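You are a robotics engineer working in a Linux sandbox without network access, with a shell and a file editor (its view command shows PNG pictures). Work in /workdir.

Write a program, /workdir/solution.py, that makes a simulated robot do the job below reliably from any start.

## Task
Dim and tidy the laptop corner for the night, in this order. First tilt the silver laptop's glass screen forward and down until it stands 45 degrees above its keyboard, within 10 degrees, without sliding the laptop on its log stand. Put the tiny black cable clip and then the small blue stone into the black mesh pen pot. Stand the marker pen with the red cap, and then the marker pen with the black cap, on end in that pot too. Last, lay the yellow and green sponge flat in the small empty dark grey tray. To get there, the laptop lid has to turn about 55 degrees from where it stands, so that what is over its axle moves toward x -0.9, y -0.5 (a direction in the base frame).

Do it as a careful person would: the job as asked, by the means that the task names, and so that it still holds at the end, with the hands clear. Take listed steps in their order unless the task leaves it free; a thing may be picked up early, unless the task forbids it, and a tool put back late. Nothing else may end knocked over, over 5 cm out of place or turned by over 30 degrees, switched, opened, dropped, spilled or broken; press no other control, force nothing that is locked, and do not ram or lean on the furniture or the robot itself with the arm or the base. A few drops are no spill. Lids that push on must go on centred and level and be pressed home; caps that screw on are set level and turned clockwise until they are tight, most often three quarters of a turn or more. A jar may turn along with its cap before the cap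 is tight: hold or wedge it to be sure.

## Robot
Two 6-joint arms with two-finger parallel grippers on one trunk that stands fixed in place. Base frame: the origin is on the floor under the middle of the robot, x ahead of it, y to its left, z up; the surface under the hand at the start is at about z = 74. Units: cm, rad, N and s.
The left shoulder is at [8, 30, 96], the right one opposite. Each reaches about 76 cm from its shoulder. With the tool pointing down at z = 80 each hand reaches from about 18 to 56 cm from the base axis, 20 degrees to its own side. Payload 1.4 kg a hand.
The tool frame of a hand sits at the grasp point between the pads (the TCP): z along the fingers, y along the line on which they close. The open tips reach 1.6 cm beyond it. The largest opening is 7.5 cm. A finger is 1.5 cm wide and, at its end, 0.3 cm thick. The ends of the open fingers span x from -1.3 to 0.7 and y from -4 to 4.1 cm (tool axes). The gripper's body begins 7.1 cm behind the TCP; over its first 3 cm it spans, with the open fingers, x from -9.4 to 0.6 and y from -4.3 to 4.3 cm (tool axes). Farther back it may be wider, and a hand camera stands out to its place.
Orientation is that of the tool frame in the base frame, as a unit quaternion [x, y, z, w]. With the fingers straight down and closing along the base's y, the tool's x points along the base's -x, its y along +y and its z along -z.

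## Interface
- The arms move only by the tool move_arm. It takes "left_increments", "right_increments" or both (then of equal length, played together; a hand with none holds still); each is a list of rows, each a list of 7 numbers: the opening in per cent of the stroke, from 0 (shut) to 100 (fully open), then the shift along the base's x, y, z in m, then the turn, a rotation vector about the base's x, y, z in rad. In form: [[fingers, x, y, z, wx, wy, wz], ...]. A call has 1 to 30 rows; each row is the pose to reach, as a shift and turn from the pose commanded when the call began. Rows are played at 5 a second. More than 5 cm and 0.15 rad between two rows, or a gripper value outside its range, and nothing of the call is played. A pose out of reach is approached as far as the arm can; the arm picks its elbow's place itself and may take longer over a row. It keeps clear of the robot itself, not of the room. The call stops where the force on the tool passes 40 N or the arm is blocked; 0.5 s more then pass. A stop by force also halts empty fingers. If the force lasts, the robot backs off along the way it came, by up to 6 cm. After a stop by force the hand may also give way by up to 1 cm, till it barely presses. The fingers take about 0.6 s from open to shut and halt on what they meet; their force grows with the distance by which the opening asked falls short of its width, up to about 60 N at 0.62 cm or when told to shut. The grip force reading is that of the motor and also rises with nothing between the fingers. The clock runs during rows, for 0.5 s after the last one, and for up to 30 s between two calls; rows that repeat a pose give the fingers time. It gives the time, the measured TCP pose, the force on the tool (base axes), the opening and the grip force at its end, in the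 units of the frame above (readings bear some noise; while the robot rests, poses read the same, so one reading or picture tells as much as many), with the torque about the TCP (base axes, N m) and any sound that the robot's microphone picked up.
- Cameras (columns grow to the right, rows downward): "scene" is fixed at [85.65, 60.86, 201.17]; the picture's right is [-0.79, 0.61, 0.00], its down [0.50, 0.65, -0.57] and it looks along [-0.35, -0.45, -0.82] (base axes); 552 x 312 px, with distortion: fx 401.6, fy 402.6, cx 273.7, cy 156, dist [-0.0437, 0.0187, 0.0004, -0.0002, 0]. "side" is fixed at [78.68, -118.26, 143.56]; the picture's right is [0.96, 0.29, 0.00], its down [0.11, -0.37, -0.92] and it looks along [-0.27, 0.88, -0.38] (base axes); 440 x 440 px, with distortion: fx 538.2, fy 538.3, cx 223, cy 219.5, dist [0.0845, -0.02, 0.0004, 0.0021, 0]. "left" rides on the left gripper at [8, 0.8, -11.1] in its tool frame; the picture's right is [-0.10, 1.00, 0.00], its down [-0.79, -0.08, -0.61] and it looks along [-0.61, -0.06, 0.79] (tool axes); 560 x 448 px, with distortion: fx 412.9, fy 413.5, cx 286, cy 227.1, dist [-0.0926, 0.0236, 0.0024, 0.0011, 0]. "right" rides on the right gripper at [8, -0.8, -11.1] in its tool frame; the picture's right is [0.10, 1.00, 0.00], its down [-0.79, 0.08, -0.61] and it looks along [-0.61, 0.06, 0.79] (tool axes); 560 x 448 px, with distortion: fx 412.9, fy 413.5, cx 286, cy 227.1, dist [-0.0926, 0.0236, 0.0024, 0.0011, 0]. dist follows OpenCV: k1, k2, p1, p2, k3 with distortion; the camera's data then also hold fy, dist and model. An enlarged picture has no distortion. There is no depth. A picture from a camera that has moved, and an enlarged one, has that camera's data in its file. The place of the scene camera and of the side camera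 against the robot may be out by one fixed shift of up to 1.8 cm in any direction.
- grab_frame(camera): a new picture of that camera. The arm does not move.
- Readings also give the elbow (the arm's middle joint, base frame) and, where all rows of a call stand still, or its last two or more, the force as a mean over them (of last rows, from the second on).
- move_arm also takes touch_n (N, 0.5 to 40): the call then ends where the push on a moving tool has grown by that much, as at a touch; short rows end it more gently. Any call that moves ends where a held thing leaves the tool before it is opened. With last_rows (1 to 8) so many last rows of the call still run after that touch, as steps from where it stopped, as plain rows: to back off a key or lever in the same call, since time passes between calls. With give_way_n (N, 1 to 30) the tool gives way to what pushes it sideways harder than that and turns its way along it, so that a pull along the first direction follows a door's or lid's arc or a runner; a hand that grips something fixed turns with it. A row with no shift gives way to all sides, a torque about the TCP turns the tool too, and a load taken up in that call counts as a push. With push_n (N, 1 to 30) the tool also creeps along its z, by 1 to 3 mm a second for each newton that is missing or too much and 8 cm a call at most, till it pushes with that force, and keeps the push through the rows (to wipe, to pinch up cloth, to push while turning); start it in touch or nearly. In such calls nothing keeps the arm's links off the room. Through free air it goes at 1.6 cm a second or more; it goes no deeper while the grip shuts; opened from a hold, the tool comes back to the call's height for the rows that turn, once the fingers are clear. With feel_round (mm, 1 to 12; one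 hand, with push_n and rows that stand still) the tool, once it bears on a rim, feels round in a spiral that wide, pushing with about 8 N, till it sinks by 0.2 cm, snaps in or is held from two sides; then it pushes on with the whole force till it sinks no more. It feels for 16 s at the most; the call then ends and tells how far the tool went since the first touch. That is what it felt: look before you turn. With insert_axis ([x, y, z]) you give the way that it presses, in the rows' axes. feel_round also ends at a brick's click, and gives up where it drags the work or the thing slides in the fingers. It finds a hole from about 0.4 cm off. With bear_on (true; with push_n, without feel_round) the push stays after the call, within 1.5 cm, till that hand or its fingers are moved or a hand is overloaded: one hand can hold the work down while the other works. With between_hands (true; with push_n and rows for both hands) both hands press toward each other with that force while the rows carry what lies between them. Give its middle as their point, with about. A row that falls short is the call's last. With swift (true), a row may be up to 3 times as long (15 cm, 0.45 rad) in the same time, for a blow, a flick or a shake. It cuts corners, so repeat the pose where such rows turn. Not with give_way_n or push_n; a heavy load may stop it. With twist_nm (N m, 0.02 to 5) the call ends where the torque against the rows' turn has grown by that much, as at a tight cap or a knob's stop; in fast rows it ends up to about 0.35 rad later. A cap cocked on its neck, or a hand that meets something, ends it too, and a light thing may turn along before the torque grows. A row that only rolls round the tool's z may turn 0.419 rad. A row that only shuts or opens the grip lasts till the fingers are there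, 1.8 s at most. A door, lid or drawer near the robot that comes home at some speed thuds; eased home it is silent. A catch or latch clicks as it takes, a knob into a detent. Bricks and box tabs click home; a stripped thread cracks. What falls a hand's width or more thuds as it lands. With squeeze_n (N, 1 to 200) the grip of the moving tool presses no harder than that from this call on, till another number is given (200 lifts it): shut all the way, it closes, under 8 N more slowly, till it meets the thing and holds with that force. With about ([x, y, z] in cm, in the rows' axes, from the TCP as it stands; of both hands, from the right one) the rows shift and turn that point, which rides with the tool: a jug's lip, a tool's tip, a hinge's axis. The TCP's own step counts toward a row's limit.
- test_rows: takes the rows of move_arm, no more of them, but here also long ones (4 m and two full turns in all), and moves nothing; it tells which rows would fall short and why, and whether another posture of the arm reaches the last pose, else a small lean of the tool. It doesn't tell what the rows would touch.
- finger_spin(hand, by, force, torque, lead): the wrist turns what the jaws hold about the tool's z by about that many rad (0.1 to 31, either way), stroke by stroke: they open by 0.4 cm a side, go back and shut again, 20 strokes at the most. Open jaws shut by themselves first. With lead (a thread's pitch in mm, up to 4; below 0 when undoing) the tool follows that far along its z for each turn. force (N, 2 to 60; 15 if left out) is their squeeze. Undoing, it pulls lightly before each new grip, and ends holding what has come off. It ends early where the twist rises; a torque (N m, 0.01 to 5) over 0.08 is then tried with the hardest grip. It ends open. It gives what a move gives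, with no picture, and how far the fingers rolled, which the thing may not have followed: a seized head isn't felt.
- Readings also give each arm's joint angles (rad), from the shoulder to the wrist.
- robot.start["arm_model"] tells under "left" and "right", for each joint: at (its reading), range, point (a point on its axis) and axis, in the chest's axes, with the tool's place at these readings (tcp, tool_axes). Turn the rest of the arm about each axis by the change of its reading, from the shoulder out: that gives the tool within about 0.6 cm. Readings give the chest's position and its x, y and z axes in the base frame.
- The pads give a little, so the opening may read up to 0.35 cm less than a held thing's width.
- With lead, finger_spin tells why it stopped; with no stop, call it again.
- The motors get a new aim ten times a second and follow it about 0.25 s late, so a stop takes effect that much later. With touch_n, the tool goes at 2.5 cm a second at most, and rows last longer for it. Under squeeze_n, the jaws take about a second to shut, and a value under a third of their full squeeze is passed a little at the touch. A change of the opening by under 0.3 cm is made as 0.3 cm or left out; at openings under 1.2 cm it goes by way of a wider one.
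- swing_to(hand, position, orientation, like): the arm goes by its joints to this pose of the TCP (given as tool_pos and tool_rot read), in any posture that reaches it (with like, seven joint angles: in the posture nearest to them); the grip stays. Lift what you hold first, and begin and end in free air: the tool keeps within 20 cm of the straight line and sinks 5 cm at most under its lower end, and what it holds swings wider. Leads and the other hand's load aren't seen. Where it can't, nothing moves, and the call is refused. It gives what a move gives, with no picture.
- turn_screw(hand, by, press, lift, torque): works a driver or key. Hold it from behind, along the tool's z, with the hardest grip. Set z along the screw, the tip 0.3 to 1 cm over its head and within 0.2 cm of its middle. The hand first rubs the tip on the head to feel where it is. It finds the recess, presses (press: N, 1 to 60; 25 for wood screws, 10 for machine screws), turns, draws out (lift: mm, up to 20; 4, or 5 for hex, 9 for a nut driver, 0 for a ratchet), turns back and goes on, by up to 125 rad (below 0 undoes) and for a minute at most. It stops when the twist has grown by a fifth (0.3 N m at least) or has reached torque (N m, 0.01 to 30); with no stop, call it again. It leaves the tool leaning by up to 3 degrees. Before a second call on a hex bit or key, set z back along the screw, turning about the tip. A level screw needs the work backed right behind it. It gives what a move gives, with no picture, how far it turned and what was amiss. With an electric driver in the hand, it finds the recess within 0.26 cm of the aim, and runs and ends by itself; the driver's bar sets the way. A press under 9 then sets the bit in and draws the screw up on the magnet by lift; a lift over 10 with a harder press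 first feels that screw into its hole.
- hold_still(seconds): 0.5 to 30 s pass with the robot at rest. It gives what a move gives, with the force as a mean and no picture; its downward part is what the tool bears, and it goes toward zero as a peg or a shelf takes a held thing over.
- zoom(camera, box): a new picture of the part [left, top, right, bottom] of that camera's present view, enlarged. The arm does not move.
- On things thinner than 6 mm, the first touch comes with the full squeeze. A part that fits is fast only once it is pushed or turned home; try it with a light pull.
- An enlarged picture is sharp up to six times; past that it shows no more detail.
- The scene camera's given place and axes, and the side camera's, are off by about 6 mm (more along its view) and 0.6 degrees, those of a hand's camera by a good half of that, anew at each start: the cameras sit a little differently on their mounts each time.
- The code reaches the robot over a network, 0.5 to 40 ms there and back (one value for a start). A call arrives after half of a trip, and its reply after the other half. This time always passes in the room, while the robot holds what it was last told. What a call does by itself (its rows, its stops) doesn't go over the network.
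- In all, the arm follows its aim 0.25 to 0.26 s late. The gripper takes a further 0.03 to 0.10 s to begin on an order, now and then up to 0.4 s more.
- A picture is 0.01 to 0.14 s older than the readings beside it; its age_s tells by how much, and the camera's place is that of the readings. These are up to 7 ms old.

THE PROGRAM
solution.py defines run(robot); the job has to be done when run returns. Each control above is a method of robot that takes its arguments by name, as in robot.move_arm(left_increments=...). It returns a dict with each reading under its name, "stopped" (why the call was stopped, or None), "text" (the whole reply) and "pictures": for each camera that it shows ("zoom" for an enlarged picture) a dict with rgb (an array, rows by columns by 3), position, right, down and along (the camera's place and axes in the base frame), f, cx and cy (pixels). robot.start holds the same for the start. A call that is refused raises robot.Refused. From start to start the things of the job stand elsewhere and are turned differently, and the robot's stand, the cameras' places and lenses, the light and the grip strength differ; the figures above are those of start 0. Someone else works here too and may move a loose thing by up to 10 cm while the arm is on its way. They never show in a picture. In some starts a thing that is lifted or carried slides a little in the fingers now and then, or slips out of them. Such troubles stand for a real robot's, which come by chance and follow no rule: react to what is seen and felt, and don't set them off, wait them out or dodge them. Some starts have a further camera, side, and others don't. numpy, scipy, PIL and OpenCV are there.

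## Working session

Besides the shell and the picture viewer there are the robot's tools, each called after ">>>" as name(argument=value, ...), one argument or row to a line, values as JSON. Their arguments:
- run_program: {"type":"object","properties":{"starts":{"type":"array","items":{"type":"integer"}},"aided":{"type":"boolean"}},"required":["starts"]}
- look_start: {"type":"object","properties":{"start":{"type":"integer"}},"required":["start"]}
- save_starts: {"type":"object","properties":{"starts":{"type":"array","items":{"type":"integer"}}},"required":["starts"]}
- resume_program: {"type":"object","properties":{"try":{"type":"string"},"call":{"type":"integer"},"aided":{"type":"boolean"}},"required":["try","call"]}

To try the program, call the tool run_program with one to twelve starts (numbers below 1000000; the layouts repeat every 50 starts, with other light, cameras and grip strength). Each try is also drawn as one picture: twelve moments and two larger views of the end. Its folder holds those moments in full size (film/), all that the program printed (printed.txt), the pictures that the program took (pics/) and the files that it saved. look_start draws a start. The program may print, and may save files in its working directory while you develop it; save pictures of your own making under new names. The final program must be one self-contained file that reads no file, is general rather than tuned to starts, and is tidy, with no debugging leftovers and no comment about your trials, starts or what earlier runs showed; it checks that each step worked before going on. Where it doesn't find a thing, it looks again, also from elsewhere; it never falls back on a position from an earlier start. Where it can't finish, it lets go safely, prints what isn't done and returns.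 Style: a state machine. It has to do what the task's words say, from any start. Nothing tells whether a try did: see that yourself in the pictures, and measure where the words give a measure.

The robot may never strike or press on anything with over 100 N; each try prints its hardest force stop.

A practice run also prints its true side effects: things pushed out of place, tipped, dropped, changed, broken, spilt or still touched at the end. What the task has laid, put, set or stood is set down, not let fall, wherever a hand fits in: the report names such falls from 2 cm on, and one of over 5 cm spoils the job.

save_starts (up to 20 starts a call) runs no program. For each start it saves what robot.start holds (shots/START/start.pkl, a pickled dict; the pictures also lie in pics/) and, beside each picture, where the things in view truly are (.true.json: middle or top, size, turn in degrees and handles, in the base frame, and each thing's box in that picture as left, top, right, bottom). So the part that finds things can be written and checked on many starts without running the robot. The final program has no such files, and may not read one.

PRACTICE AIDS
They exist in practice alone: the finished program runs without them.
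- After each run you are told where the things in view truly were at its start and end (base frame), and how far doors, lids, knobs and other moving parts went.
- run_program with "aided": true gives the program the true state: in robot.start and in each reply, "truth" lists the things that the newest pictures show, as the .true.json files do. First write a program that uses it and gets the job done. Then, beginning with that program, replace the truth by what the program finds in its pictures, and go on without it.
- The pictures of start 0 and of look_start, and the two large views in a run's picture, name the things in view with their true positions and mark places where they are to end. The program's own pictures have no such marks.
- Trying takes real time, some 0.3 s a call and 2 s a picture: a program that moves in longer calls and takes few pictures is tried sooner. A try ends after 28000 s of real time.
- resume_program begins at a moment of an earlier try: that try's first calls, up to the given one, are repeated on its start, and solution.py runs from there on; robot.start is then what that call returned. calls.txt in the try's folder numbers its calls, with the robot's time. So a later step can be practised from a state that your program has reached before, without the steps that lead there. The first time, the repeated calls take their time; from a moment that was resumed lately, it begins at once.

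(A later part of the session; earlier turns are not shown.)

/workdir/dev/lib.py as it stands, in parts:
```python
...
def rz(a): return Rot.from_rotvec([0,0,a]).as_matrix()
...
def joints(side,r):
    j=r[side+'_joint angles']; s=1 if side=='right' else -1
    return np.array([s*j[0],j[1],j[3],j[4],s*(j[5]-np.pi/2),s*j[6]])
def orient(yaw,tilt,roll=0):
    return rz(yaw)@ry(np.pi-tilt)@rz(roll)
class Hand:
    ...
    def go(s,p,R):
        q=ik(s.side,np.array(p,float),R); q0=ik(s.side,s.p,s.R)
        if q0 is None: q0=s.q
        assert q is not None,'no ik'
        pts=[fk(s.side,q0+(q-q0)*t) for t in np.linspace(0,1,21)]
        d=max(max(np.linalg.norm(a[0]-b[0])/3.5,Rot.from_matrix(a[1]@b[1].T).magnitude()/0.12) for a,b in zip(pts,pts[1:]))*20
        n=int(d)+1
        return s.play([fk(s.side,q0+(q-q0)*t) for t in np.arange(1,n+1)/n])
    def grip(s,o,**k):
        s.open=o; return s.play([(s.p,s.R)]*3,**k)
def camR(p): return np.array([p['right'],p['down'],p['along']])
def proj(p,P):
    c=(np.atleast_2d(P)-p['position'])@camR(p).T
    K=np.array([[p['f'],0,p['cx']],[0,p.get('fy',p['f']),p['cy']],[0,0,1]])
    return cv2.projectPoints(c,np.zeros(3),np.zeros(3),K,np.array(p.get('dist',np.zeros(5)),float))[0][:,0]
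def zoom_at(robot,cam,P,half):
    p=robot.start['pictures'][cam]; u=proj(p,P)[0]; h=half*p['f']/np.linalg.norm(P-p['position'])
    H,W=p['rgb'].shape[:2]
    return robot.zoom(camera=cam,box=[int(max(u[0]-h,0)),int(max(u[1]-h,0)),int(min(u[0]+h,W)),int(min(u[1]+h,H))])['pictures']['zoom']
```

>>> run_program(
  starts=[7],
  aided=true,
)

```text
start 7: the program ran to its end; ended at 34 s after 37 calls; force stops 0; side effects: none; picture: runs/007_start7/film.png
truly, at the start (base frame, cm): laptop lid middle [59.0, 27.9, 95.8], turned to 100.1 degrees (shut 0.0, open 125.0); cable clip middle [37.5, -21.6, 75.1], turned -23.0 degrees; pen pot middle [56.2, -16.1, 78.9], turned 55.0 degrees; blue stone middle [32.2, -4.9, 75.2], turned 150.0 degrees; marker pen middle [31.5, -30.2, 74.9], turned -137.0 degrees; pen pot top [56.2, -16.1, 74.4], turned 55.0 degrees; marker pen middle [43.9, -8.2, 74.9], turned 90.0 degrees; sponge middle [35.6, -12.8, 75.6]; parts tray top [51.0, -30.4, 74.3], turned 101.0 degrees; laptop function key middle [40.8, 30.1, 84.2], slid to -0.0 (shut 0.0, open 0.2); laptop control key middle [39.7, 32.0, 84.2], slid to -0.0 (shut 0.0, open 0.2); laptop alt key middle [41.9, 28.2, 84.2], slid to -0.0 (shut 0.0, open 0.2); laptop shift key middle [42.1, 32.1, 84.2], slid to -0.0 (shut 0.0, open 0.2); laptop z key middle [43.8, 29.3, 84.2], slid to -0.0 (shut 0.0, open 0.2); laptop a key middle [44.6, 32.3, 84.2], slid to -0.0 (shut 0.0, open 0.2); laptop caps key middle [43.5, 34.2, 84.2], slid to -0.0 (shut 0.0, open 0.2)
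truly, at the end (base frame, cm): laptop lid middle [59.0, 27.9, 95.8], turned to 100.1 degrees (shut 0.0, open 125.0); cable clip middle [37.5, -21.6, 75.1], turned -23.0 degrees; pen pot middle [56.2, -16.1, 78.9], turned 55.0 degrees; blue stone middle [32.2, -4.9, 75.2], turned 150.0 degrees; marker pen middle [31.5, -30.2, 74.9], turned -137.0 degrees; pen pot top [56.2, -16.1, 74.4], turned 55.0 degrees; marker pen middle [43.9, -8.2, 74.9], turned 90.0 degrees; sponge middle [35.6, -12.8, 75.6]; parts tray top [51.0, -30.4, 74.3], turned 101.0 degrees; laptop function key middle [40.8, 30.1, 84.2], slid to -0.0 (shut 0.0, open 0.2); laptop control key middle [39.7, 32.0, 84.2], slid to -0.0 (shut 0.0, open 0.2); laptop alt key middle [41.9, 28.2, 84.2], slid to -0.0 (shut 0.0, open 0.2); laptop shift key middle [42.1, 32.1, 84.2], slid to -0.0 (shut 0.0, open 0.2); laptop z key middle [43.8, 29.3, 84.2], slid to -0.0 (shut 0.0, open 0.2); laptop a key middle [44.6, 32.3, 84.2], slid to -0.0 (shut 0.0, open 0.2); laptop caps key middle [43.5, 34.2, 84.2], slid to -0.0 (shut 0.0, open 0.2)
truly, parts that move: laptop lid turns from 0 (shut) to 125 (open) degrees: 100.1 at the start, 100.1 to 100.1 on the way, 100.1 at the end; laptop function key slides from 0 (shut) to 2 (open) mm: -0 at the start, -0 to -0 on the way, -0 at the end; laptop control key slides from 0 (shut) to 2 (open) mm: -0 at the start, -0 to -0 on the way, -0 at the end; laptop alt key slides from 0 (shut) to 2 (open) mm: -0 at the start, -0 to -0 on the way, -0 at the end; laptop shift key slides from 0 (shut) to 2 (open) mm: -0 at the start, -0 to -0 on the way, -0 at the end; laptop z key slides from 0 (shut) to 2 (open) mm: -0 at the start, -0 to -0 on the way, -0 at the end; laptop a key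 slides from 0 (shut) to 2 (open) mm: -0 at the start, -0 to -0 on the way, -0 at the end; laptop caps key slides from 0 (shut) to 2 (open) mm: -0 at the start, -0 to -0 on the way, -0 at the end
```

```bash
cd /workdir; python3 - <<'E'
import sys,glob; sys.path.insert(0,'/workdir/dev')
from lib import *
out=pickle.load(open(sorted(glob.glob('runs/*/close.pkl'))[-1],'rb'))
ims=[cv2.resize(((o['rgb'][:,:,::-1]/255)**0.7*255).astype('uint8'),(480,384)) for o in out]
cv2.imwrite('view/a.png',np.vstack([np.hstack(ims[i:i+4]) for i in (0,4,8)]))
E
```

```text
(no output)
```

View /workdir/view/a.png

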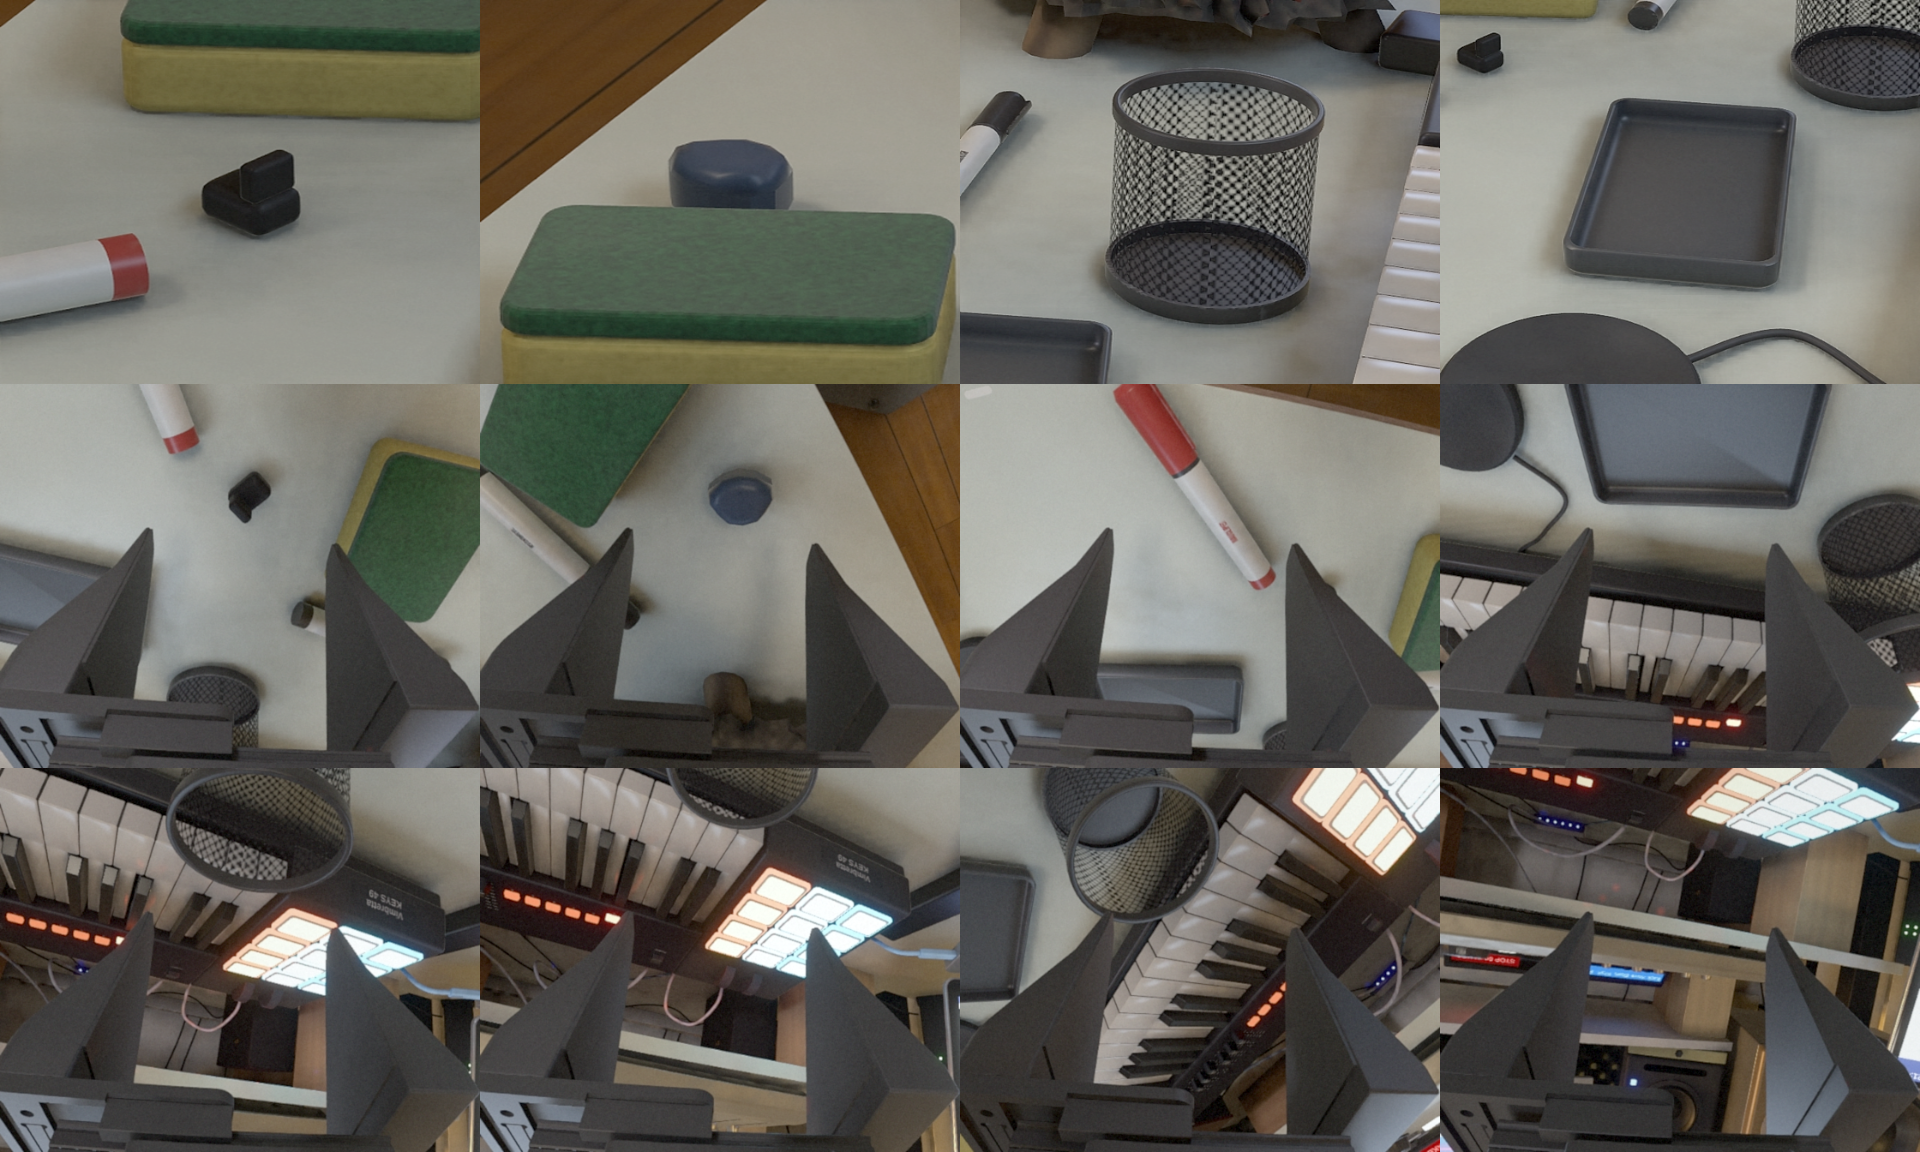

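```bash
cd /workdir
cat > dev/vis.py <<'E'
from lib import *
from scipy.optimize import least_squares
DESK=74.0
def slab(lx,ly,r,z0,z1,x=0.,n=4):
    pts=[]
    for k,(sx,sy) in enumerate(((1,1),(-1,1),(-1,-1),(1,-1))):
        a=(k+np.linspace(0,1,n))*np.pi/2
        pts+=[np.c_[x+sx*(lx/2-r)+r*np.cos(a),sy*(ly/2-r)+r*np.sin(a)]]
    p=np.vstack(pts)
    return np.vstack([np.c_[p,np.full(len(p),z)] for z in (z0,z1)])
def rod(x0,x1,r,z):
    a=np.linspace(0,2*np.pi,16,endpoint=False)
    return np.vstack([np.c_[np.full(16,x),r*np.cos(a),z+r*np.sin(a)] for x in (x0,x1)])
def hidden_mask(pic,width,margin=14):
    K=np.array([[pic['f'],0,pic['cx']],[0,pic['fy'],pic['cy']],[0,0,1]])
    m=np.zeros(pic['rgb'].shape[:2],np.uint8)
    prof=[(1.6,-.75,.3),(.5,-1.7,.6),(-1.5,-3.4,1.0),(-3.5,-5.5,1.6),(-5.4,-9.7,2.5),(-7,-9.7,2.5)]
    pieces=[]
    for s in (-1,1):
        for a,b in zip(prof,prof[1:]):
            pieces.append([[x,s*(width/2+t),z] for z,x0,th in (a,b) for x in (x0,.7) for t in (0,th)])
    pieces.append([[x,y,z] for x in(-9.7,.7) for y in (-6,6) for z in (-5.9,-8)])
    for P in pieces:
        c=(np.array(P)-[8,-.8,-11.1])@CAM.T
        u=c[:,:2]/c[:,2:]*[K[0,0],K[1,1]]+K[:2,2]
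        cv2.fillConvexPoly(m,cv2.convexHull(u.round().astype(np.int32)),1)
    return cv2.dilate(m,cv2.getStructuringElement(cv2.MORPH_ELLIPSE,(2*margin+1,)*2))>0
CAM=Rot.from_matrix(np.array([[0.0995,0.995,0.0],[-0.787,0.0787,-0.612],[-0.609,0.0609,0.791]])).as_matrix()
class View:
    def __init__(s,pic,r):
        s.K=np.array([[pic['f'],0,pic['cx']],[0,pic['fy'],pic['cy']],[0,0,1]])
        rgb=cv2.undistort(pic['rgb'],s.K,pic['dist']); s.rgb=rgb
        s.hidden=hidden_mask(pic,r['right_width']); s.hidden[:3]=s.hidden[-3:]=s.hidden[:,:3]=s.hidden[:,-3:]=True
        im=cv2.GaussianBlur(rgb.astype(np.float32),(0,0),1.0)
        px=im[~s.hidden][::7]; v=px.mean(1)
        s.tone=im/np.median(px[v>0.8*np.percentile(v,80)],0)
        s.R,s.p=camR(pic),pic['position']; s.q=joints('right',r); s.r=r
    def project(s,P,R=None,p=None):
        c=(P-(s.p if p is None else p))@(s.R if R is None else R).T
        return c[:,:2]/np.maximum(c[:,2:],1)*[s.K[0,0],s.K[1,1]]+s.K[:2,2]
    def edges(s,P,reach,R=None,p=None,gap=6):
        uv=s.project(P,R,p)
        i=cv2.convexHull(uv.astype(np.float32),returnPoints=False)[:,0]; j=np.roll(i,-1)
        d=uv[j]-uv[i]; L=np.linalg.norm(d,axis=1)+1e-9; cum=np.r_[0,np.cumsum(L)]
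        n=int(np.clip(cum[-1]/gap,12,40)); t=(np.arange(n)+.5)*cum[-1]/n; k=np.searchsorted(cum,t)-1; f=((t-cum[k])/L[k])[:,None]
        W=np.zeros((n,len(P))); W[np.arange(n),i[k]]=1-f[:,0]; W[np.arange(n),j[k]]+=f[:,0]
        u=s.project(W@P,R,p); T=d[k]/L[k,None]; N=np.c_[T[:,1],-T[:,0]]
        o=np.arange(-reach-3,reach+3.1,.5)
        g=(u[:,None,None]+o[None,:,None,None]*N[:,None,None]+np.arange(-2,3)[None,None,:,None]*T[:,None,None]).reshape(n,-1,2).astype(np.float32)
        prof=cv2.remap(s.tone[...,2].copy(),g[...,0],g[...,1],cv2.INTER_LINEAR).reshape(n,len(o),5).mean(2)
        hid=cv2.remap(s.hidden.astype(np.uint8),g[...,0],g[...,1],cv2.INTER_NEAREST,borderValue=1).reshape(n,len(o),5).any(2)
        lo,hi=prof[:,:-8],prof[:,8:]; oo=o[4:-4]
        step=(hi-lo)*(lo<.55)*~(hid[:,:-8]|hid[:,8:])
        b=np.argmax(step*(1-.5*(oo/(reach+1))**2),1); ar=np.arange(n)
        ok=(step[ar,b]>.13)&(b>0)&(b<len(oo)-1)&~hid[:,len(o)//2]
        bb=np.clip(b,1,len(oo)-2); y0,y1,y2=step[ar,bb-1],step[ar,bb],step[ar,bb+1]
        off=oo[bb]+.5*np.clip(.5*(y0-y2)/np.minimum(y0-2*y1+y2,-1e-6),-1,1)
        return W[ok],N[ok],(u+off[:,None]*N)[ok]
E
cat > dev/e2.py <<'E'
import sys; sys.path.insert(0,'/workdir/dev')
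from vis import *
S0=dict(cap0=2.1,cap1=6.75,capr=.9,plug0=-6.75,plug1=-5.9,plugr=.85,mz=.9,sl=9,sw=6,sr=.7,sh=3.2,tl=12.6,tw=8.2,tr=.8,th=1.4,pr=4.,pb=.8,prim=9.2,stl=3.4,stw=2.8,sth=2.0,str=1.3)
def parts(S):
    cap=[rod(S['cap0'],S['cap1'],S['capr'],S['mz']),rod(S['plug0'],S['plug1'],S['plugr'],S['mz'])]
    return {'marker pen':cap,'sponge':[slab(S['sl'],S['sw'],S['sr'],0.1,S['sh'])],'parts tray':[slab(S['tl'],S['tw'],S['tr'],0.1,S['th'])],
     'pen pot':[slab(2*S['pr'],2*S['pr'],S['pr'],0,S['pb'],n=7),slab(2*S['pr'],2*S['pr'],S['pr'],S['prim'],9.8,n=7)],'blue stone':[slab(S['stl'],S['stw'],S['str'],0.2,S['sth'])],
     'cable clip':[slab(2.2,1.6,.3,0.1,1.2)]}
def things(truth):
    o=[]
    for t in truth:
        n=t['name']
        if n=='sponge':
            c=np.array(t['corners']); d=c[2]-c[1]; e=c[1]-c[0]
            if np.hypot(*d[:2])<np.hypot(*e[:2]): d=e
            o.append((n,c[:,:2].mean(0),np.arctan2(d[1],d[0])))
        elif n=='parts tray' and 'top' in t: o.append((n,np.array(t['top'][:2]),np.radians(t['yaw'])))
        elif n in('marker pen','pen pot','blue stone','cable clip') and 'centre' in t: o.append((n,np.array(t['centre'][:2]),np.radians(t['yaw'])))
    return o
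def world(S,T):
    P=parts(S); return [p@rz(a).T+[*c,DESK] for n,c,a in T for p in P[n]]
def pose(v,x): return v.R@Rot.from_rotvec(x[:3]).as_matrix().T, v.p+x[3:]
def fit(v,Ws,x=None):
    if x is None:
        best=None
        sm=np.clip((.6-v.tone[...,2])/.3,-1,1)*~v.hidden
        m=np.zeros(sm.shape,np.uint8)
        for P in Ws: cv2.fillConvexPoly(m,cv2.convexHull(v.project(P).round().astype(np.int32)),1)
        k=m-(cv2.dilate(m,np.ones((17,17)))-m).astype(np.float32)*1.0
        c=cv2.matchTemplate(np.pad(sm,40).astype(np.float32),k.astype(np.float32),cv2.TM_CCORR); dy,dx=np.array(np.unravel_index(c.argmax(),c.shape))-40
        x=np.r_[v.R.T@np.array([dy,-dx,0])/413,0,0,0]; reaches=(12,10,6,4,3)
    else: reaches=(4,3)
    for reach in reaches:
        R,p=pose(v,x); E=[v.edges(P,reach,R,p) for P in Ws]
        X=np.vstack([e[0]@P for e,P in zip(E,Ws)]); N=np.vstack([e[1] for e in E]); U=np.vstack([e[2] for e in E])
        f=lambda x: np.r_[((v.project(X,*pose(v,x))-U)*N).sum(1),x[3:]/3]
        x=least_squares(f,x,loss='cauchy',f_scale=reach/4).x
    return x,E,f(x)
if __name__=='__main__':
  data=[];S=dict(S0)
  for d in ('006_start5','006_start16','006_start38'):
    for o in pickle.load(open(f'runs/{d}/poses.pkl','rb')):
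        v=View(o['pic'],o['r']); v.T=things(o['truth']); v.run=d; v.x=None; data.append(v)
  keys=list(S)
  for it in range(4):
    for v in data: v.x,v.E,v.res=fit(v,world(S,v.T),v.x)
    print('median res',np.median([np.median(abs(v.res)) for v in data]))
    def f(s):
        SS=dict(zip(keys,s)); out=[]; cache={}
        for v in data:
            Ws=cache.setdefault((v.run,len(v.T)),None) or world(SS,v.T); cache[(v.run,len(v.T))]=Ws
            X=np.vstack([e[0]@P for e,P in zip(v.E,Ws)]); out.append(((v.project(X,*pose(v,v.x))-np.vstack([e[2] for e in v.E]))*np.vstack([e[1] for e in v.E])).sum(1))
        return np.concatenate(out+[(s-np.array([S0[k] for k in keys]))*3])
    S=dict(zip(keys,least_squares(f,[S[k] for k in keys],loss='cauchy',max_nfev=6).x)); print({k:round(float(x),2) for k,x in S.items()})
  ims=[]
  for v in data[::10]:
    im=v.rgb[:,:,::-1].copy(); im[v.hidden]//=2
    for P in world(S,v.T): cv2.polylines(im,[cv2.convexHull((v.project(P,*pose(v,v.x))*16).astype(np.int32))],True,(0,255,255),1,cv2.LINE_AA,4)
    ims.append(im)
  cv2.imwrite('view/a.png',np.vstack([np.hstack(ims[i:i+3]) for i in (0,3)]))
  pickle.dump([dict(run=v.run,q=v.q,r=v.r,R0=v.R,p0=v.p,x=v.x,res=np.median(abs(v.res)),n=len(v.res),X=np.vstack([e[0]@P for e,P in zip(v.E,world(S,v.T))]),N=np.vstack([e[1] for e in v.E]),U=np.vstack([e[2] for e in v.E]),K=v.K) for v in data],open('dev/fits.pkl','wb'))
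E
time python3 dev/e2.py
```

```text
median res 0.6628992427215501
{'cap0': 2.02, 'cap1': 6.69, 'capr': 0.92, 'plug0': -6.7, 'plug1': -5.97, 'plugr': 0.84, 'mz': 0.91, 'sl': 9.21, 'sw': 6.26, 'sr': 0.62, 'sh': 3.06, 'tl': 12.8, 'tw': 8.29, 'tr': 0.74, 'th': 1.4, 'pr': 4.05, 'pb': 0.86, 'prim': 9.35, 'stl': 3.2, 'stw': 2.57, 'sth': 2.04, 'str': 1.39}
median res 0.4689600732740209
{'cap0': 1.98, 'cap1': 6.66, 'capr': 0.94, 'plug0': -6.7, 'plug1': -6.01, 'plugr': 0.84, 'mz': 0.89, 'sl': 9.37, 'sw': 6.43, 'sr': 0.77, 'sh': 2.99, 'tl': 12.87, 'tw': 8.34, 'tr': 0.73, 'th': 1.4, 'pr': 4.06, 'pb': 0.9, 'prim': 9.37, 'stl': 3.15, 'stw': 2.5, 'sth': 1.99, 'str': 1.38}
median res 0.3707751489211593
{'cap0': 1.95, 'cap1': 6.64, 'capr': 0.95, 'plug0': -6.71, 'plug1': -6.03, 'plugr': 0.84, 'mz': 0.88, 'sl': 9.46, 'sw': 6.47, 'sr': 0.81, 'sh': 2.96, 'tl': 12.89, 'tw': 8.36, 'tr': 0.74, 'th': 1.4, 'pr': 4.06, 'pb': 0.92, 'prim': 9.24, 'stl': 3.16, 'stw': 2.5, 'sth': 1.98, 'str': 1.39}
median res 0.3559172185987456
{'cap0': 1.94, 'cap1': 6.64, 'capr': 0.95, 'plug0': -6.71, 'plug1': -6.03, 'plugr': 0.83, 'mz': 0.86, 'sl': 9.51, 'sw': 6.49, 'sr': 0.84, 'sh': 2.94, 'tl': 12.89, 'tw': 8.37, 'tr': 0.75, 'th': 1.4, 'pr': 4.06, 'pb': 0.94, 'prim': 9.1, 'stl': 3.17, 'stw': 2.51, 'sth': 1.97, 'str': 1.41}
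real	0m33.349s
user	0m32.449s
sys	0m3.359s
```

View /workdir/view/a.png

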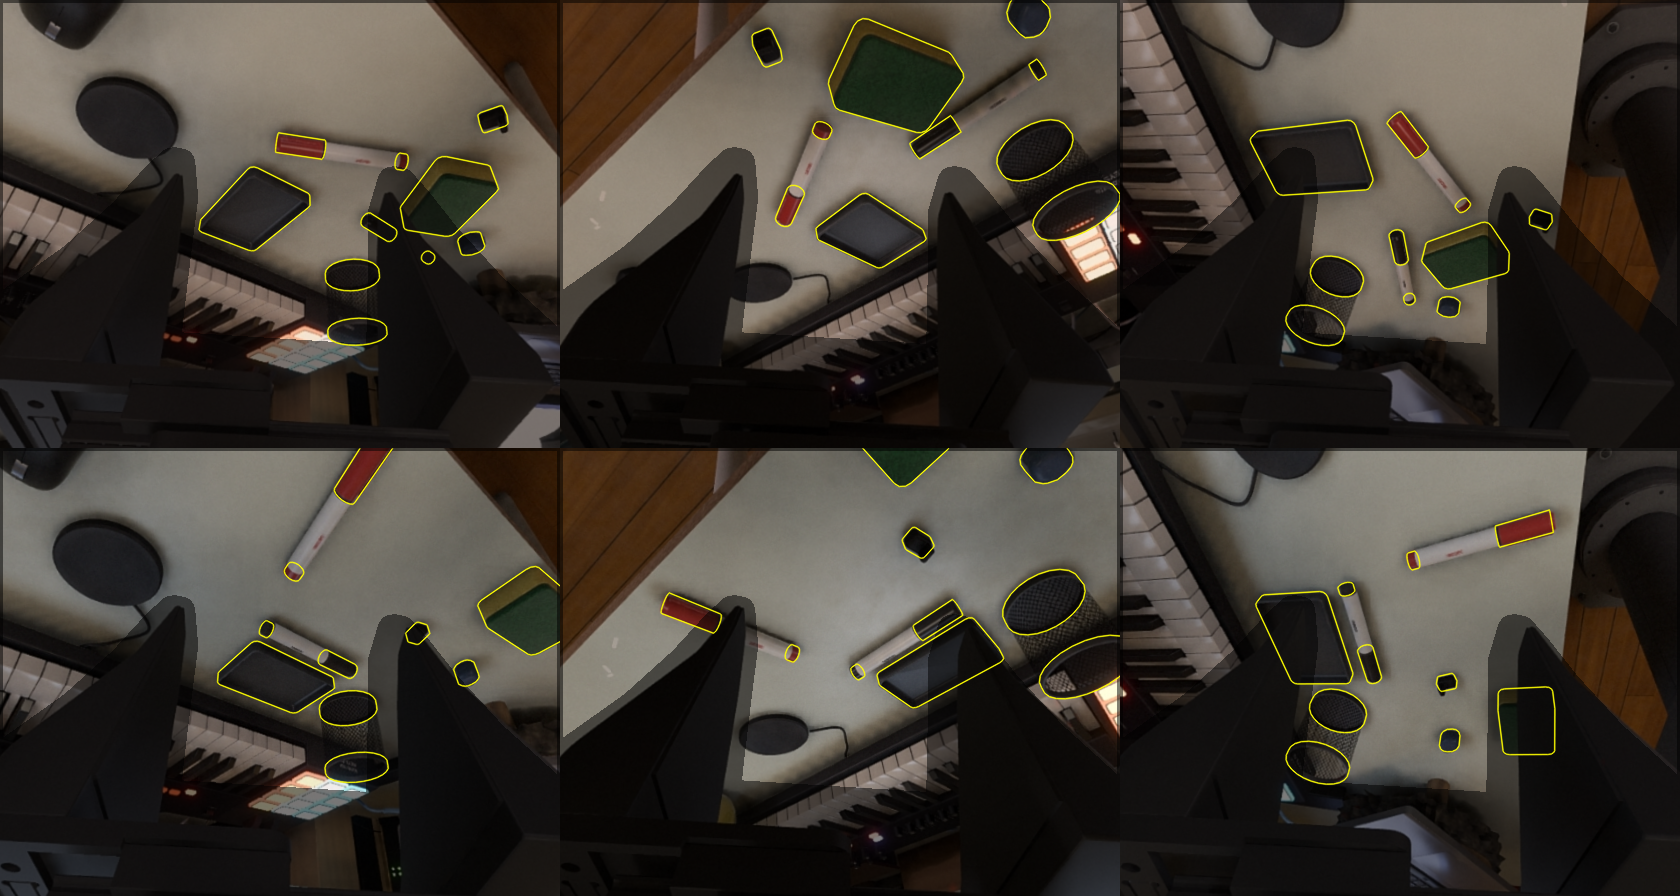

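```bash
cd /workdir; cat > dev/e3.py <<'E'
import sys; sys.path.insert(0,'/workdir/dev')
from vis import *
np.set_printoptions(precision=2,suppress=True,linewidth=170)
F=pickle.load(open('dev/fits.pkl','rb'))
def axes(q):
    A=rz(q[0]); p0=SH['right']; p1=p0+A@np.array([2,0,0.]); p2=p1+A@ry(q[1])@[0,0,L1]; p3=p2+A@ry(q[1]+q[2]-BEND)@[0,0,L2]
    B=A@ry(q[1]+q[2]+q[3]); p4=p3+B@[0,0,L3]; R=B@rx(q[4])@rz(q[5])
    return np.array([p0,p1,p2,p3,p4,p4]),np.array([[0,0,1],A[:,1],A[:,1],A[:,1],B[:,0],R[:,2]]),R
def grav(q):
    P,Z,R=axes(q)
    coms=[(1,(P[1]+P[2])/2,1.47),(2,(P[2]+P[3])/2,.98),(3,(P[3]+P[4])/2,.47),(4,P[4],.4),(5,P[4]+R@[0,0,6],.6)]
    return np.array([sum(m*9.81*np.cross((c-P[j])/100,[0,0,-1])@Z[j] for k,c,m in coms if k>=j) for j in range(6)])
for run in ('006_start5','006_start16','006_start38'):
    D=[f for f in F if f['run']==run]
    for i,f in enumerate(D):
        f['P'],f['Z'],f['Rt']=axes(f['q']); f['g']=grav(f['q']); f['dq']=np.sign(f['q']-D[i-1]['q'])
    D=[f for f in D[1:] if f['res']<.7 and f['n']>100]
    print(run,len(D),'rot err deg',np.degrees([f['x'][:3] for f in D]).mean(0),np.degrees([f['x'][:3] for f in D]).std(0),'pos',np.array([f['x'][3:] for f in D]).mean(0),np.array([f['x'][3:] for f in D]).std(0))
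    def twist(f,th,mode):
        dq=th[:6].copy(); k=12
        if 'g' in mode: dq+=th[k:k+6]*f['g']; k+=6
        if 'b' in mode: dq+=th[k:k+6]*np.tanh(f['g']/.1); k+=6
        if 'd' in mode: dq+=th[k:k+6]*f['dq']; k+=6
        dq=np.radians(dq)
        w=dq@f['Z']+f['Rt']@np.radians(th[6:9]); v=dq@np.cross(f['Z'],f['p0']-f['P'])+f['Rt']@th[9:12]
        if 't' in mode: v=v+th[k:k+3]; k+=3
        return np.r_[w,v]
    for mode in ('','t','g','b','d','gb','gbd','gbdt'):
        n=12+6*len(mode.replace('t',''))+3*('t' in mode)
        def res(th):
            o=[]
            for f in D:
                x=twist(f,th,mode); c=(f['X']-f['p0']-x[3:])@(f['R0']@Rot.from_rotvec(x[:3]).as_matrix().T).T
                o.append(((c[:,:2]/c[:,2:]*[f['K'][0,0],f['K'][1,1]]+f['K'][:2,2]-f['U'])*f['N']).sum(1))
            return np.concatenate(o+[th*1.0])
        th=least_squares(res,np.zeros(n),loss='soft_l1').x
        e=np.array([f['x']-twist(f,th,mode) for f in D])
        print(f'{mode:5s} medpx {np.median(abs(res(th))):.2f} rot',np.degrees(e[:,:3]).std(0),'pos',e[:,3:].std(0),'mean',e[:,3:].mean(0))
        if mode in('','gbd'): print('    ',th)
E
python3 dev/e3.py
```

```text
006_start5 28 rot err deg [-2.11  0.07  0.15] [0.33 0.62 0.37] pos [-0.5  -0.07  0.24] [0.16 0.36 0.33]
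      medpx 0.94 rot [0.21 0.21 0.2 ] pos [0.17 0.15 0.1 ] mean [-0.   -0.06 -0.11]
     [  0.55   0.12   0.05   0.49   2.12  72.84   0.36  -0.13 -72.79  -0.43 -15.6   -0.38]
t     medpx 0.77 rot [0.27 0.21 0.21] pos [0.18 0.16 0.1 ] mean [-0.05 -0.1  -0.04]
g     medpx 0.86 rot [0.25 0.22 0.21] pos [0.16 0.17 0.09] mean [ 0.05 -0.09 -0.02]
b     medpx 0.91 rot [0.23 0.2  0.2 ] pos [0.16 0.14 0.1 ] mean [-0.01 -0.04 -0.07]
d     medpx 0.71 rot [0.17 0.18 0.15] pos [0.14 0.12 0.1 ] mean [-0.1  -0.   -0.13]
gb    medpx 0.80 rot [0.32 0.19 0.21] pos [0.18 0.2  0.1 ] mean [-0.02 -0.05 -0.03]
gbd   medpx 0.63 rot [0.2  0.2  0.14] pos [0.15 0.12 0.09] mean [-0.05  0.01 -0.03]
     [ 0.64  0.12 -2.31  1.35  2.14  0.44  0.2  -0.31 -0.27  0.65  0.05  0.02  0.    0.03  0.74 -0.48  3.66  0.   -0.    0.12 -2.31  0.04 -0.33 -0.   -0.21 -0.08  0.   -0.02
 -0.09 -0.1 ]
gbdt  medpx 0.55 rot [0.19 0.21 0.12] pos [0.13 0.09 0.1 ] mean [-0.02 -0.03  0.02]
006_start16 23 rot err deg [-1.89  2.39 -1.15] [1.06 0.52 0.31] pos [ 0.62  0.17 -0.47] [0.22 0.8  0.33]
      medpx 1.72 rot [0.34 0.48 0.25] pos [0.32 0.24 0.31] mean [ 0.14  0.05 -0.04]
     [-0.45  0.95 -1.04  3.    1.11  0.6   0.76 -0.2  -0.06 -0.88  0.18  0.92]
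t     medpx 0.76 rot [0.46 0.23 0.26] pos [0.15 0.32 0.21] mean [-0.16  0.08  0.03]
g     medpx 1.26 rot [0.46 0.31 0.26] pos [0.19 0.36 0.25] mean [ 0.07 -0.1   0.01]
b     medpx 1.45 rot [0.3  0.33 0.25] pos [0.19 0.24 0.29] mean [ 0.09  0.06 -0.03]
d     medpx 1.12 rot [0.42 0.3  0.21] pos [0.24 0.25 0.25] mean [0.1  0.03 0.03]
gb    medpx 1.10 rot [0.64 0.25 0.29] pos [0.14 0.47 0.29] mean [-0.02 -0.    0.05]
gbd   medpx 0.93 rot [0.57 0.21 0.24] pos [0.14 0.39 0.27] mean [-0.    0.02  0.08]
     [ 0.11  1.15 -3.81  3.14  1.55 -0.01  0.41 -0.49  1.08 -0.62  0.2   0.93 -0.   -0.1   1.2  -1.78  3.61  0.   -0.    1.15 -3.81  0.22 -0.95  0.   -0.21 -0.09  0.04 -0.
 -0.1  -0.16]
gbdt  medpx 0.60 rot [0.41 0.2  0.18] pos [0.12 0.27 0.21] mean [-0.08  0.05  0.07]
006_start38 27 rot err deg [ 1.05 -1.05 -4.28] [0.53 0.58 0.24] pos [-0.71  0.14 -0.51] [0.43 0.44 0.13]
      medpx 0.83 rot [0.28 0.14 0.16] pos [0.14 0.18 0.13] mean [-0.12 -0.02  0.  ]
     [-0.36 -0.42  1.49 -1.86  0.22  0.56 -0.21 -0.64  3.53  0.5   0.61 -0.13]
t     medpx 0.66 rot [0.2  0.13 0.16] pos [0.08 0.14 0.11] mean [-0.08  0.14 -0.  ]
g     medpx 0.67 rot [0.18 0.18 0.16] pos [0.11 0.16 0.12] mean [-0.02  0.01  0.06]
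b     medpx 0.85 rot [0.27 0.15 0.17] pos [0.13 0.19 0.13] mean [-0.11 -0.01  0.02]
d     medpx 0.77 rot [0.24 0.16 0.12] pos [0.13 0.17 0.12] mean [-0.13  0.02  0.04]
gb    medpx 0.66 rot [0.18 0.18 0.16] pos [0.1  0.16 0.13] mean [-0.01  0.01  0.04]
gbd   medpx 0.62 rot [0.19 0.17 0.12] pos [0.09 0.17 0.13] mean [ 0.01 -0.01  0.07]
     [-0.37 -0.97  0.12 -1.81  0.17  3.95 -0.28 -0.42  0.17  0.3  -0.17  0.13  0.    0.13  0.33  0.   -3.81 -0.   -0.   -0.97  0.12  0.13  0.69  0.   -0.06 -0.05 -0.02 -0.01
 -0.02 -0.07]
gbdt  medpx 0.49 rot [0.17 0.13 0.08] pos [0.06 0.12 0.12] mean [0.   0.09 0.07]
```

```bash
cd /workdir; cat > dev/e4.py <<'E'
import sys; sys.path.insert(0,'/workdir/dev')
from vis import *
exec(open('dev/e3.py').read().split("for run in")[0].split("from vis import *")[1])
def basis(f,mode):
    Z,P,Rt=f['Z'],f['P'],f['Rt']; d=np.pi/180; cols=[]
    J=np.c_[Z,np.cross(Z,f['p0']-P)]*d
    cols+=list(J*np.array([1,1,1,2.5,2.5,2.5])[:,None])
    cols+=[np.r_[a*d*.4,0,0,0] for a in Rt.T]+[np.r_[0,0,0,a*.4] for a in Rt.T]
    if 't' in mode: cols+=[np.r_[0,0,0,a*.5] for a in np.eye(3)]
    if 'd' in mode: cols+=list(J*f['dq'][:,None]*.15)
    if 'g' in mode: cols+=list((J*f['g'][:,None]*np.array([0,.1,.1,.5,.5,0])[:,None])[1:5])
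    if 'b' in mode: cols+=list((J*np.tanh(f['g']/.1)[:,None]*.3)[3:5])
    if 'l' in mode: cols+=[np.r_[0,0,0,(P[i+1]-P[i])/np.linalg.norm(P[i+1]-P[i])*.3] for i in (0,1,2,3)]
    if 'y' in mode: cols+=[np.r_[0,0,0,Z[1]*.3]]
    if 's' in mode: cols+=list(J*(f['q']-[0,.47,1.63,1.04,0,0])[:,None]*.5)
    if 'r' in mode: cols+=[np.r_[a,np.cross(a,f['p0']-P[0])]*d*.5 for a in np.eye(3)[:2]]
    return np.array(cols).T
for mode in ('d','dt','dl','dy','ds','dr','dg','db','dtg','dts','dtl','dtr','dtb','dtgblysr'):
  line=f'{mode:9s}'; ths=[]
  for run in ('006_start5','006_start16','006_start38'):
    D=[f for f in F if f['run']==run]
    for i,f in enumerate(D):
        f['P'],f['Z'],f['Rt']=axes(f['q']); f['g']=grav(f['q']); f['dq']=np.sign(f['q']-D[i-1]['q'])
    D=[f for f in D[1:] if f['res']<.7 and f['n']>100]
    for f in D: f['B']=basis(f,mode)
    def res(th):
        o=[]
        for f in D:
            x=f['B']@th; c=(f['X']-f['p0']-x[3:])@(f['R0']@Rot.from_rotvec(x[:3]).as_matrix().T).T
            r=((c[:,:2]/c[:,2:]*[f['K'][0,0],f['K'][1,1]]+f['K'][:2,2]-f['U'])*f['N']).sum(1); o.append(r/(1+r*r/4)**.25)
        return np.concatenate(o+[th*4])
    th=least_squares(res,np.zeros(D[0]['B'].shape[1])).x
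    line+=f' {np.median(abs(res(th))):.2f}'; ths.append(th)
  print(line, 'floor',np.median([f['res'] for f in D]).round(2))
  if mode in('dt','dts','dtgblysr'): print(np.array(ths))
E
python3 dev/e4.py
```

```text
d         0.69 1.08 0.75 floor 0.33
dt        0.60 0.64 0.54 floor 0.33
[[ 0.63 -0.17 -0.63  0.58  0.86  0.07  0.57 -0.57 -0.08  1.62  0.28 -1.21  0.59  0.16 -1.17 -1.22 -0.2  -0.05 -0.33 -0.54 -0.62]
 [ 0.   -0.53  0.62  1.25  0.55  0.34  1.07 -0.94  0.1  -1.19 -0.16  0.68  2.74  0.44 -1.07 -0.65 -0.56 -0.08 -0.03 -0.06 -0.93]
 [ 0.11  0.11 -0.19 -0.36  0.05  1.76 -0.63 -1.29  0.3   0.79 -0.19  0.74 -0.98 -1.02 -0.24 -0.83 -0.24 -0.16 -0.3  -0.43 -0.43]]
dl        0.66 0.89 0.60 floor 0.33
dy        0.67 1.08 0.75 floor 0.33
ds        0.61 0.83 0.59 floor 0.33
dr        0.69 0.96 0.67 floor 0.33
dg        0.63 0.99 0.64 floor 0.33
db        0.63 1.02 0.74 floor 0.33
dtg       0.56 0.60 0.52 floor 0.33
dts       0.57 0.60 0.52 floor 0.33
[[ 0.64 -0.35 -0.44  0.61  0.85  0.08  0.62 -0.49 -0.08  1.61  0.31 -1.25  0.79  0.18 -1.26 -1.07 -0.32 -0.02 -0.31 -0.4  -0.87 -0.19  0.22 -0.25 -0.19 -0.53  0.08]
 [ 0.04 -0.59  0.48  1.34  0.56  0.35  1.1  -0.67  0.1  -1.33 -0.17  0.24  2.74  0.46 -1.69 -0.59 -0.66 -0.13  0.11 -0.09 -0.84 -0.14  0.48 -0.07 -0.53  0.61 -0.11]
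 [ 0.12 -0.13 -0.04 -0.28  0.05  1.77 -0.61 -0.94  0.32  0.65 -0.23  0.05 -0.69 -0.91 -1.03 -0.77 -0.31 -0.14 -0.22 -0.45 -0.65  0.08  0.88 -0.01 -0.21  0.69  0.1 ]]
dtl       0.57 0.61 0.52 floor 0.33
dtr       0.58 0.60 0.48 floor 0.33
dtb       0.58 0.62 0.55 floor 0.33
dtgblysr  0.54 0.58 0.46 floor 0.33
[[ 0.6   0.01 -0.33  0.4   0.88  0.06  0.52 -0.31 -0.07  1.5   0.24 -0.79  0.61  0.11 -0.66 -1.05 -0.3  -0.04 -0.33 -0.39 -0.74  0.18  0.3   0.42  0.3   0.28  0.35
  -0.21 -0.    0.08  0.1   0.34 -0.2   0.01 -0.19  0.12 -0.78  0.05  0.22 -0.97]
 [ 0.02 -0.03  0.29  1.1   0.58  0.35  0.71 -0.33  0.15 -1.54 -0.38  0.52  2.4   0.5  -0.88 -0.7  -0.5  -0.09 -0.01 -0.2  -0.76  0.23  0.58  0.14  0.03  0.59  0.06
  -0.26 -0.1   0.01  0.51  0.28 -0.13  0.02  0.11 -0.01 -0.04 -0.09 -0.25 -1.3 ]
 [ 0.04 -0.12 -0.14 -0.41  0.05  1.76 -0.89 -0.81  0.35  0.57 -0.36  0.35 -0.66 -0.8  -0.6  -0.77 -0.3  -0.17 -0.22 -0.45 -0.6   0.43  0.28  0.21 -0.15  0.07  0.48
  -0.45  0.09 -0.2   0.19  0.27  0.24  0.15  0.07 -0.06  0.48  0.12 -0.41 -0.67]]
```

```bash
cd /workdir; python3 - <<'E'
s=open('dev/e4.py').read()
s=s.replace("    cols+=list(J*np.array([1,1,1,2.5,2.5,2.5])[:,None])","    tcp=np.array(f['r']['right_tool_pos']); JT=np.c_[Z,np.cross(Z,f['p0']-tcp)]*d\n    cols+=list(J*np.array([.5,.5,.5,.5,.5,.5] if 'p' in mode else [1,1,1,2.5,2.5,2.5])[:,None])\n    if 'p' in mode: cols+=list(JT[3:]*2.5)")
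s=s.replace("('d','dt','dl','dy','ds','dr','dg','db','dtg','dts','dtl','dtr','dtb','dtgblysr')","('dt','dp','dpt','dpg','dptg','dpb','dpgb')").replace("('dt','dts','dtgblysr')","('dp','dptg')")
exec(s)
E
```

```text
dt        0.60 0.64 0.54 floor 0.33
dp        0.68 1.08 0.70 floor 0.33
[[ 0.74  0.44 -0.54  1.02  3.   -0.    0.11  0.27 -0.04  0.41 -0.47 -0.08  1.47  0.14 -0.67 -1.47 -0.39  0.14 -0.01 -0.71 -0.35]
 [-0.94  0.28 -0.04  2.62  0.8   0.05  0.76  0.44  0.17  0.97 -1.19  0.09 -1.74 -0.07  2.19 -1.49 -0.85  0.35  0.22 -0.23 -0.99]
 [-0.78  0.66  1.08 -0.7   0.03  0.34 -0.66  0.08  1.54 -0.61 -1.03  0.2   0.72  0.27 -0.06 -0.38 -0.17 -0.34 -0.18 -0.38 -0.37]]
dpt       0.59 0.65 0.50 floor 0.33
dpg       0.65 1.01 0.65 floor 0.33
dptg      0.59 0.63 0.50 floor 0.33
[[ 0.91 -1.06 -0.16  2.01  3.19 -0.01  0.01  0.24  0.    0.47 -0.54 -0.07  1.6   0.18 -1.52  0.81  0.17 -1.03 -1.18 -0.19  0.02 -0.14 -0.49 -0.48  0.31  0.16  0.02
   0.91]
 [-0.25 -1.61  1.68  3.28  1.52  0.05  0.18  0.31  0.27  0.9  -1.02  0.1  -1.21 -0.2   0.55  2.61  0.41 -0.23 -0.73 -0.71 -0.19  0.37 -0.11 -0.57  0.45  1.87  0.47
  -0.37]
 [ 0.25 -0.02 -0.42 -0.61 -0.61  0.41 -0.29  0.21  1.7  -0.68 -1.    0.2   0.65  0.51  0.31 -0.63 -1.06 -0.62 -0.78 -0.35 -0.19 -0.16 -0.49 -0.5   0.29 -0.1   0.04
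  -0.55]]
dpb       0.64 0.94 0.68 floor 0.33
dpgb      0.63 0.89 0.64 floor 0.33
```

```bash
cd /workdir
cat > dev/e5.py <<'E'
import sys; sys.path.insert(0,'/workdir/dev')
from vis import *
np.set_printoptions(precision=2,suppress=True,linewidth=170)
A=[]
for s in range(40):
    d=pickle.load(open(f'shots/{s}/start.pkl','rb')); v=View(d['pictures']['right'],d)
    dark=(v.tone.mean(2)<.5).astype(np.uint8); o=[]
    for (x,y) in ((178,165),(403,183)):
        w=dark[y-35:y+45,x-35:x+35]; n,l=cv2.connectedComponents(w); k=np.argmax(np.bincount(l[-1][l[-1]>0]))
        ys,xs=np.nonzero(l==k); t=ys.min()
        o+=[xs[ys<=t+2].mean()+x-35,t+y-35,(l==k)[t:t+20].sum()]
    if max(o[2],o[5])<330 and min(o[1]-131,o[4]-149)>0: A.append(o)
A=np.array(A); print(len(A),A.mean(0),A.std(0)); print(A[:,[2,5]].T)
K=v.K
for u,sg in ((A[:,:2].mean(0),-1),(A[:,3:5].mean(0),1)):
    ray=np.linalg.inv(K)@[*u,1]@CAM; C=np.array([8,-.8,-11.1]); print(C+ray*(1.6-C[2])/ray[2])
E
python3 dev/e5.py
cat > solution.py <<'E'
import sys; sys.path.insert(0,'/workdir/dev')
from lib import *
np.set_printoptions(precision=2,suppress=True,linewidth=170)
def run(robot):
    h=Hand(robot,'left'); g=Hand(robot,'right'); out=[]
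    def shot(h):
        r=robot.grab_frame(camera=h.side); out.append(dict(side=h.side,pic=r['pictures'][h.side],r={k:v for k,v in h.r.items() if k not in('pictures','text')}))
    def both():
        h.go([32,24,106],orient(0,1.2)); shot(h)
        h.go([28,16,104],orient(0.2,1.15)); shot(h)
        h.go([28,30,108],orient(-0.1,1.15)); shot(h)
        g.go([34,-10,100],orient(0.9,1.2)); shot(g)
        g.go([30,-12,96],orient(0.9,1.35)); shot(g)
    h.line(h.p+[-10,0,4]); h.line(h.p+[0,0,6]); g.line(g.p+[0,0,8]); both()
    lid=robot.start['truth'][0]; piv=np.array(lid['pivot']); ax=np.array(lid['axis']); ax/=np.linalg.norm(ax); back=np.cross(ax,[0,0,1])
    def edge(a,r=22.2): return piv+ax*5+r*(-back*np.cos(a)+np.array([0,0,np.sin(a)]))
    def pose(a,tilt,up=0):
        R=orient(.25,tilt); return edge(a)-R@[0.7+up,0,-1.5],R
    h.grip(0); a0=np.radians(100)
    p,R=pose(a0,.95,3); h.go(p-R[:,2]*6+[0,0,1],R); h.line(p,R); shot(h); out[-1]['side_pic']=zoom_at(robot,'side',p,18)
    h.line(*pose(a0,.95,0.3))
    for a,t in ((95,.93),(90,.9),(80,.85),(70,.8),(60,.8),(50,.8),(45,.8)):
        r=h.line(*pose(np.radians(a),t),step=1); l=r['truth'][0]; print(a,l.get('now'),l.get('pivot'),h.F,h.p-pose(np.radians(a),t)[0])
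        if a in(90,45): shot(h); out[-1]['side_pic']=zoom_at(robot,'side',h.p,18)
    h.line(h.p+[0,0,6]); h.line(h.p+[-12,0,3]); h.grip(100); both()
    pickle.dump(out,open('lid.pkl','wb'))
    g.go([40,-25,92],orient(.1,0))
    for d in ([0,0,-6],[0,0,-3],[0,0,3],[0,1,0],[0,-.3,0],[.3,0,0],[-.3,0,0],[0,0,-.3]):
        t=g.p+d; e=[]
        for k in range(4): g.line(t,orient(.1,0)); e.append(g.p-t)
        print(d,*e)
E
```

```text
2 [160.56 161.5  277.5  385.17 189.   320.5 ] [16.44 12.5  10.5   3.88  3.    0.5 ]
[[288. 267.]
 [320. 321.]]
[ 0.64 -4.43  1.6 ]
[0.32 3.59 1.6 ]
```

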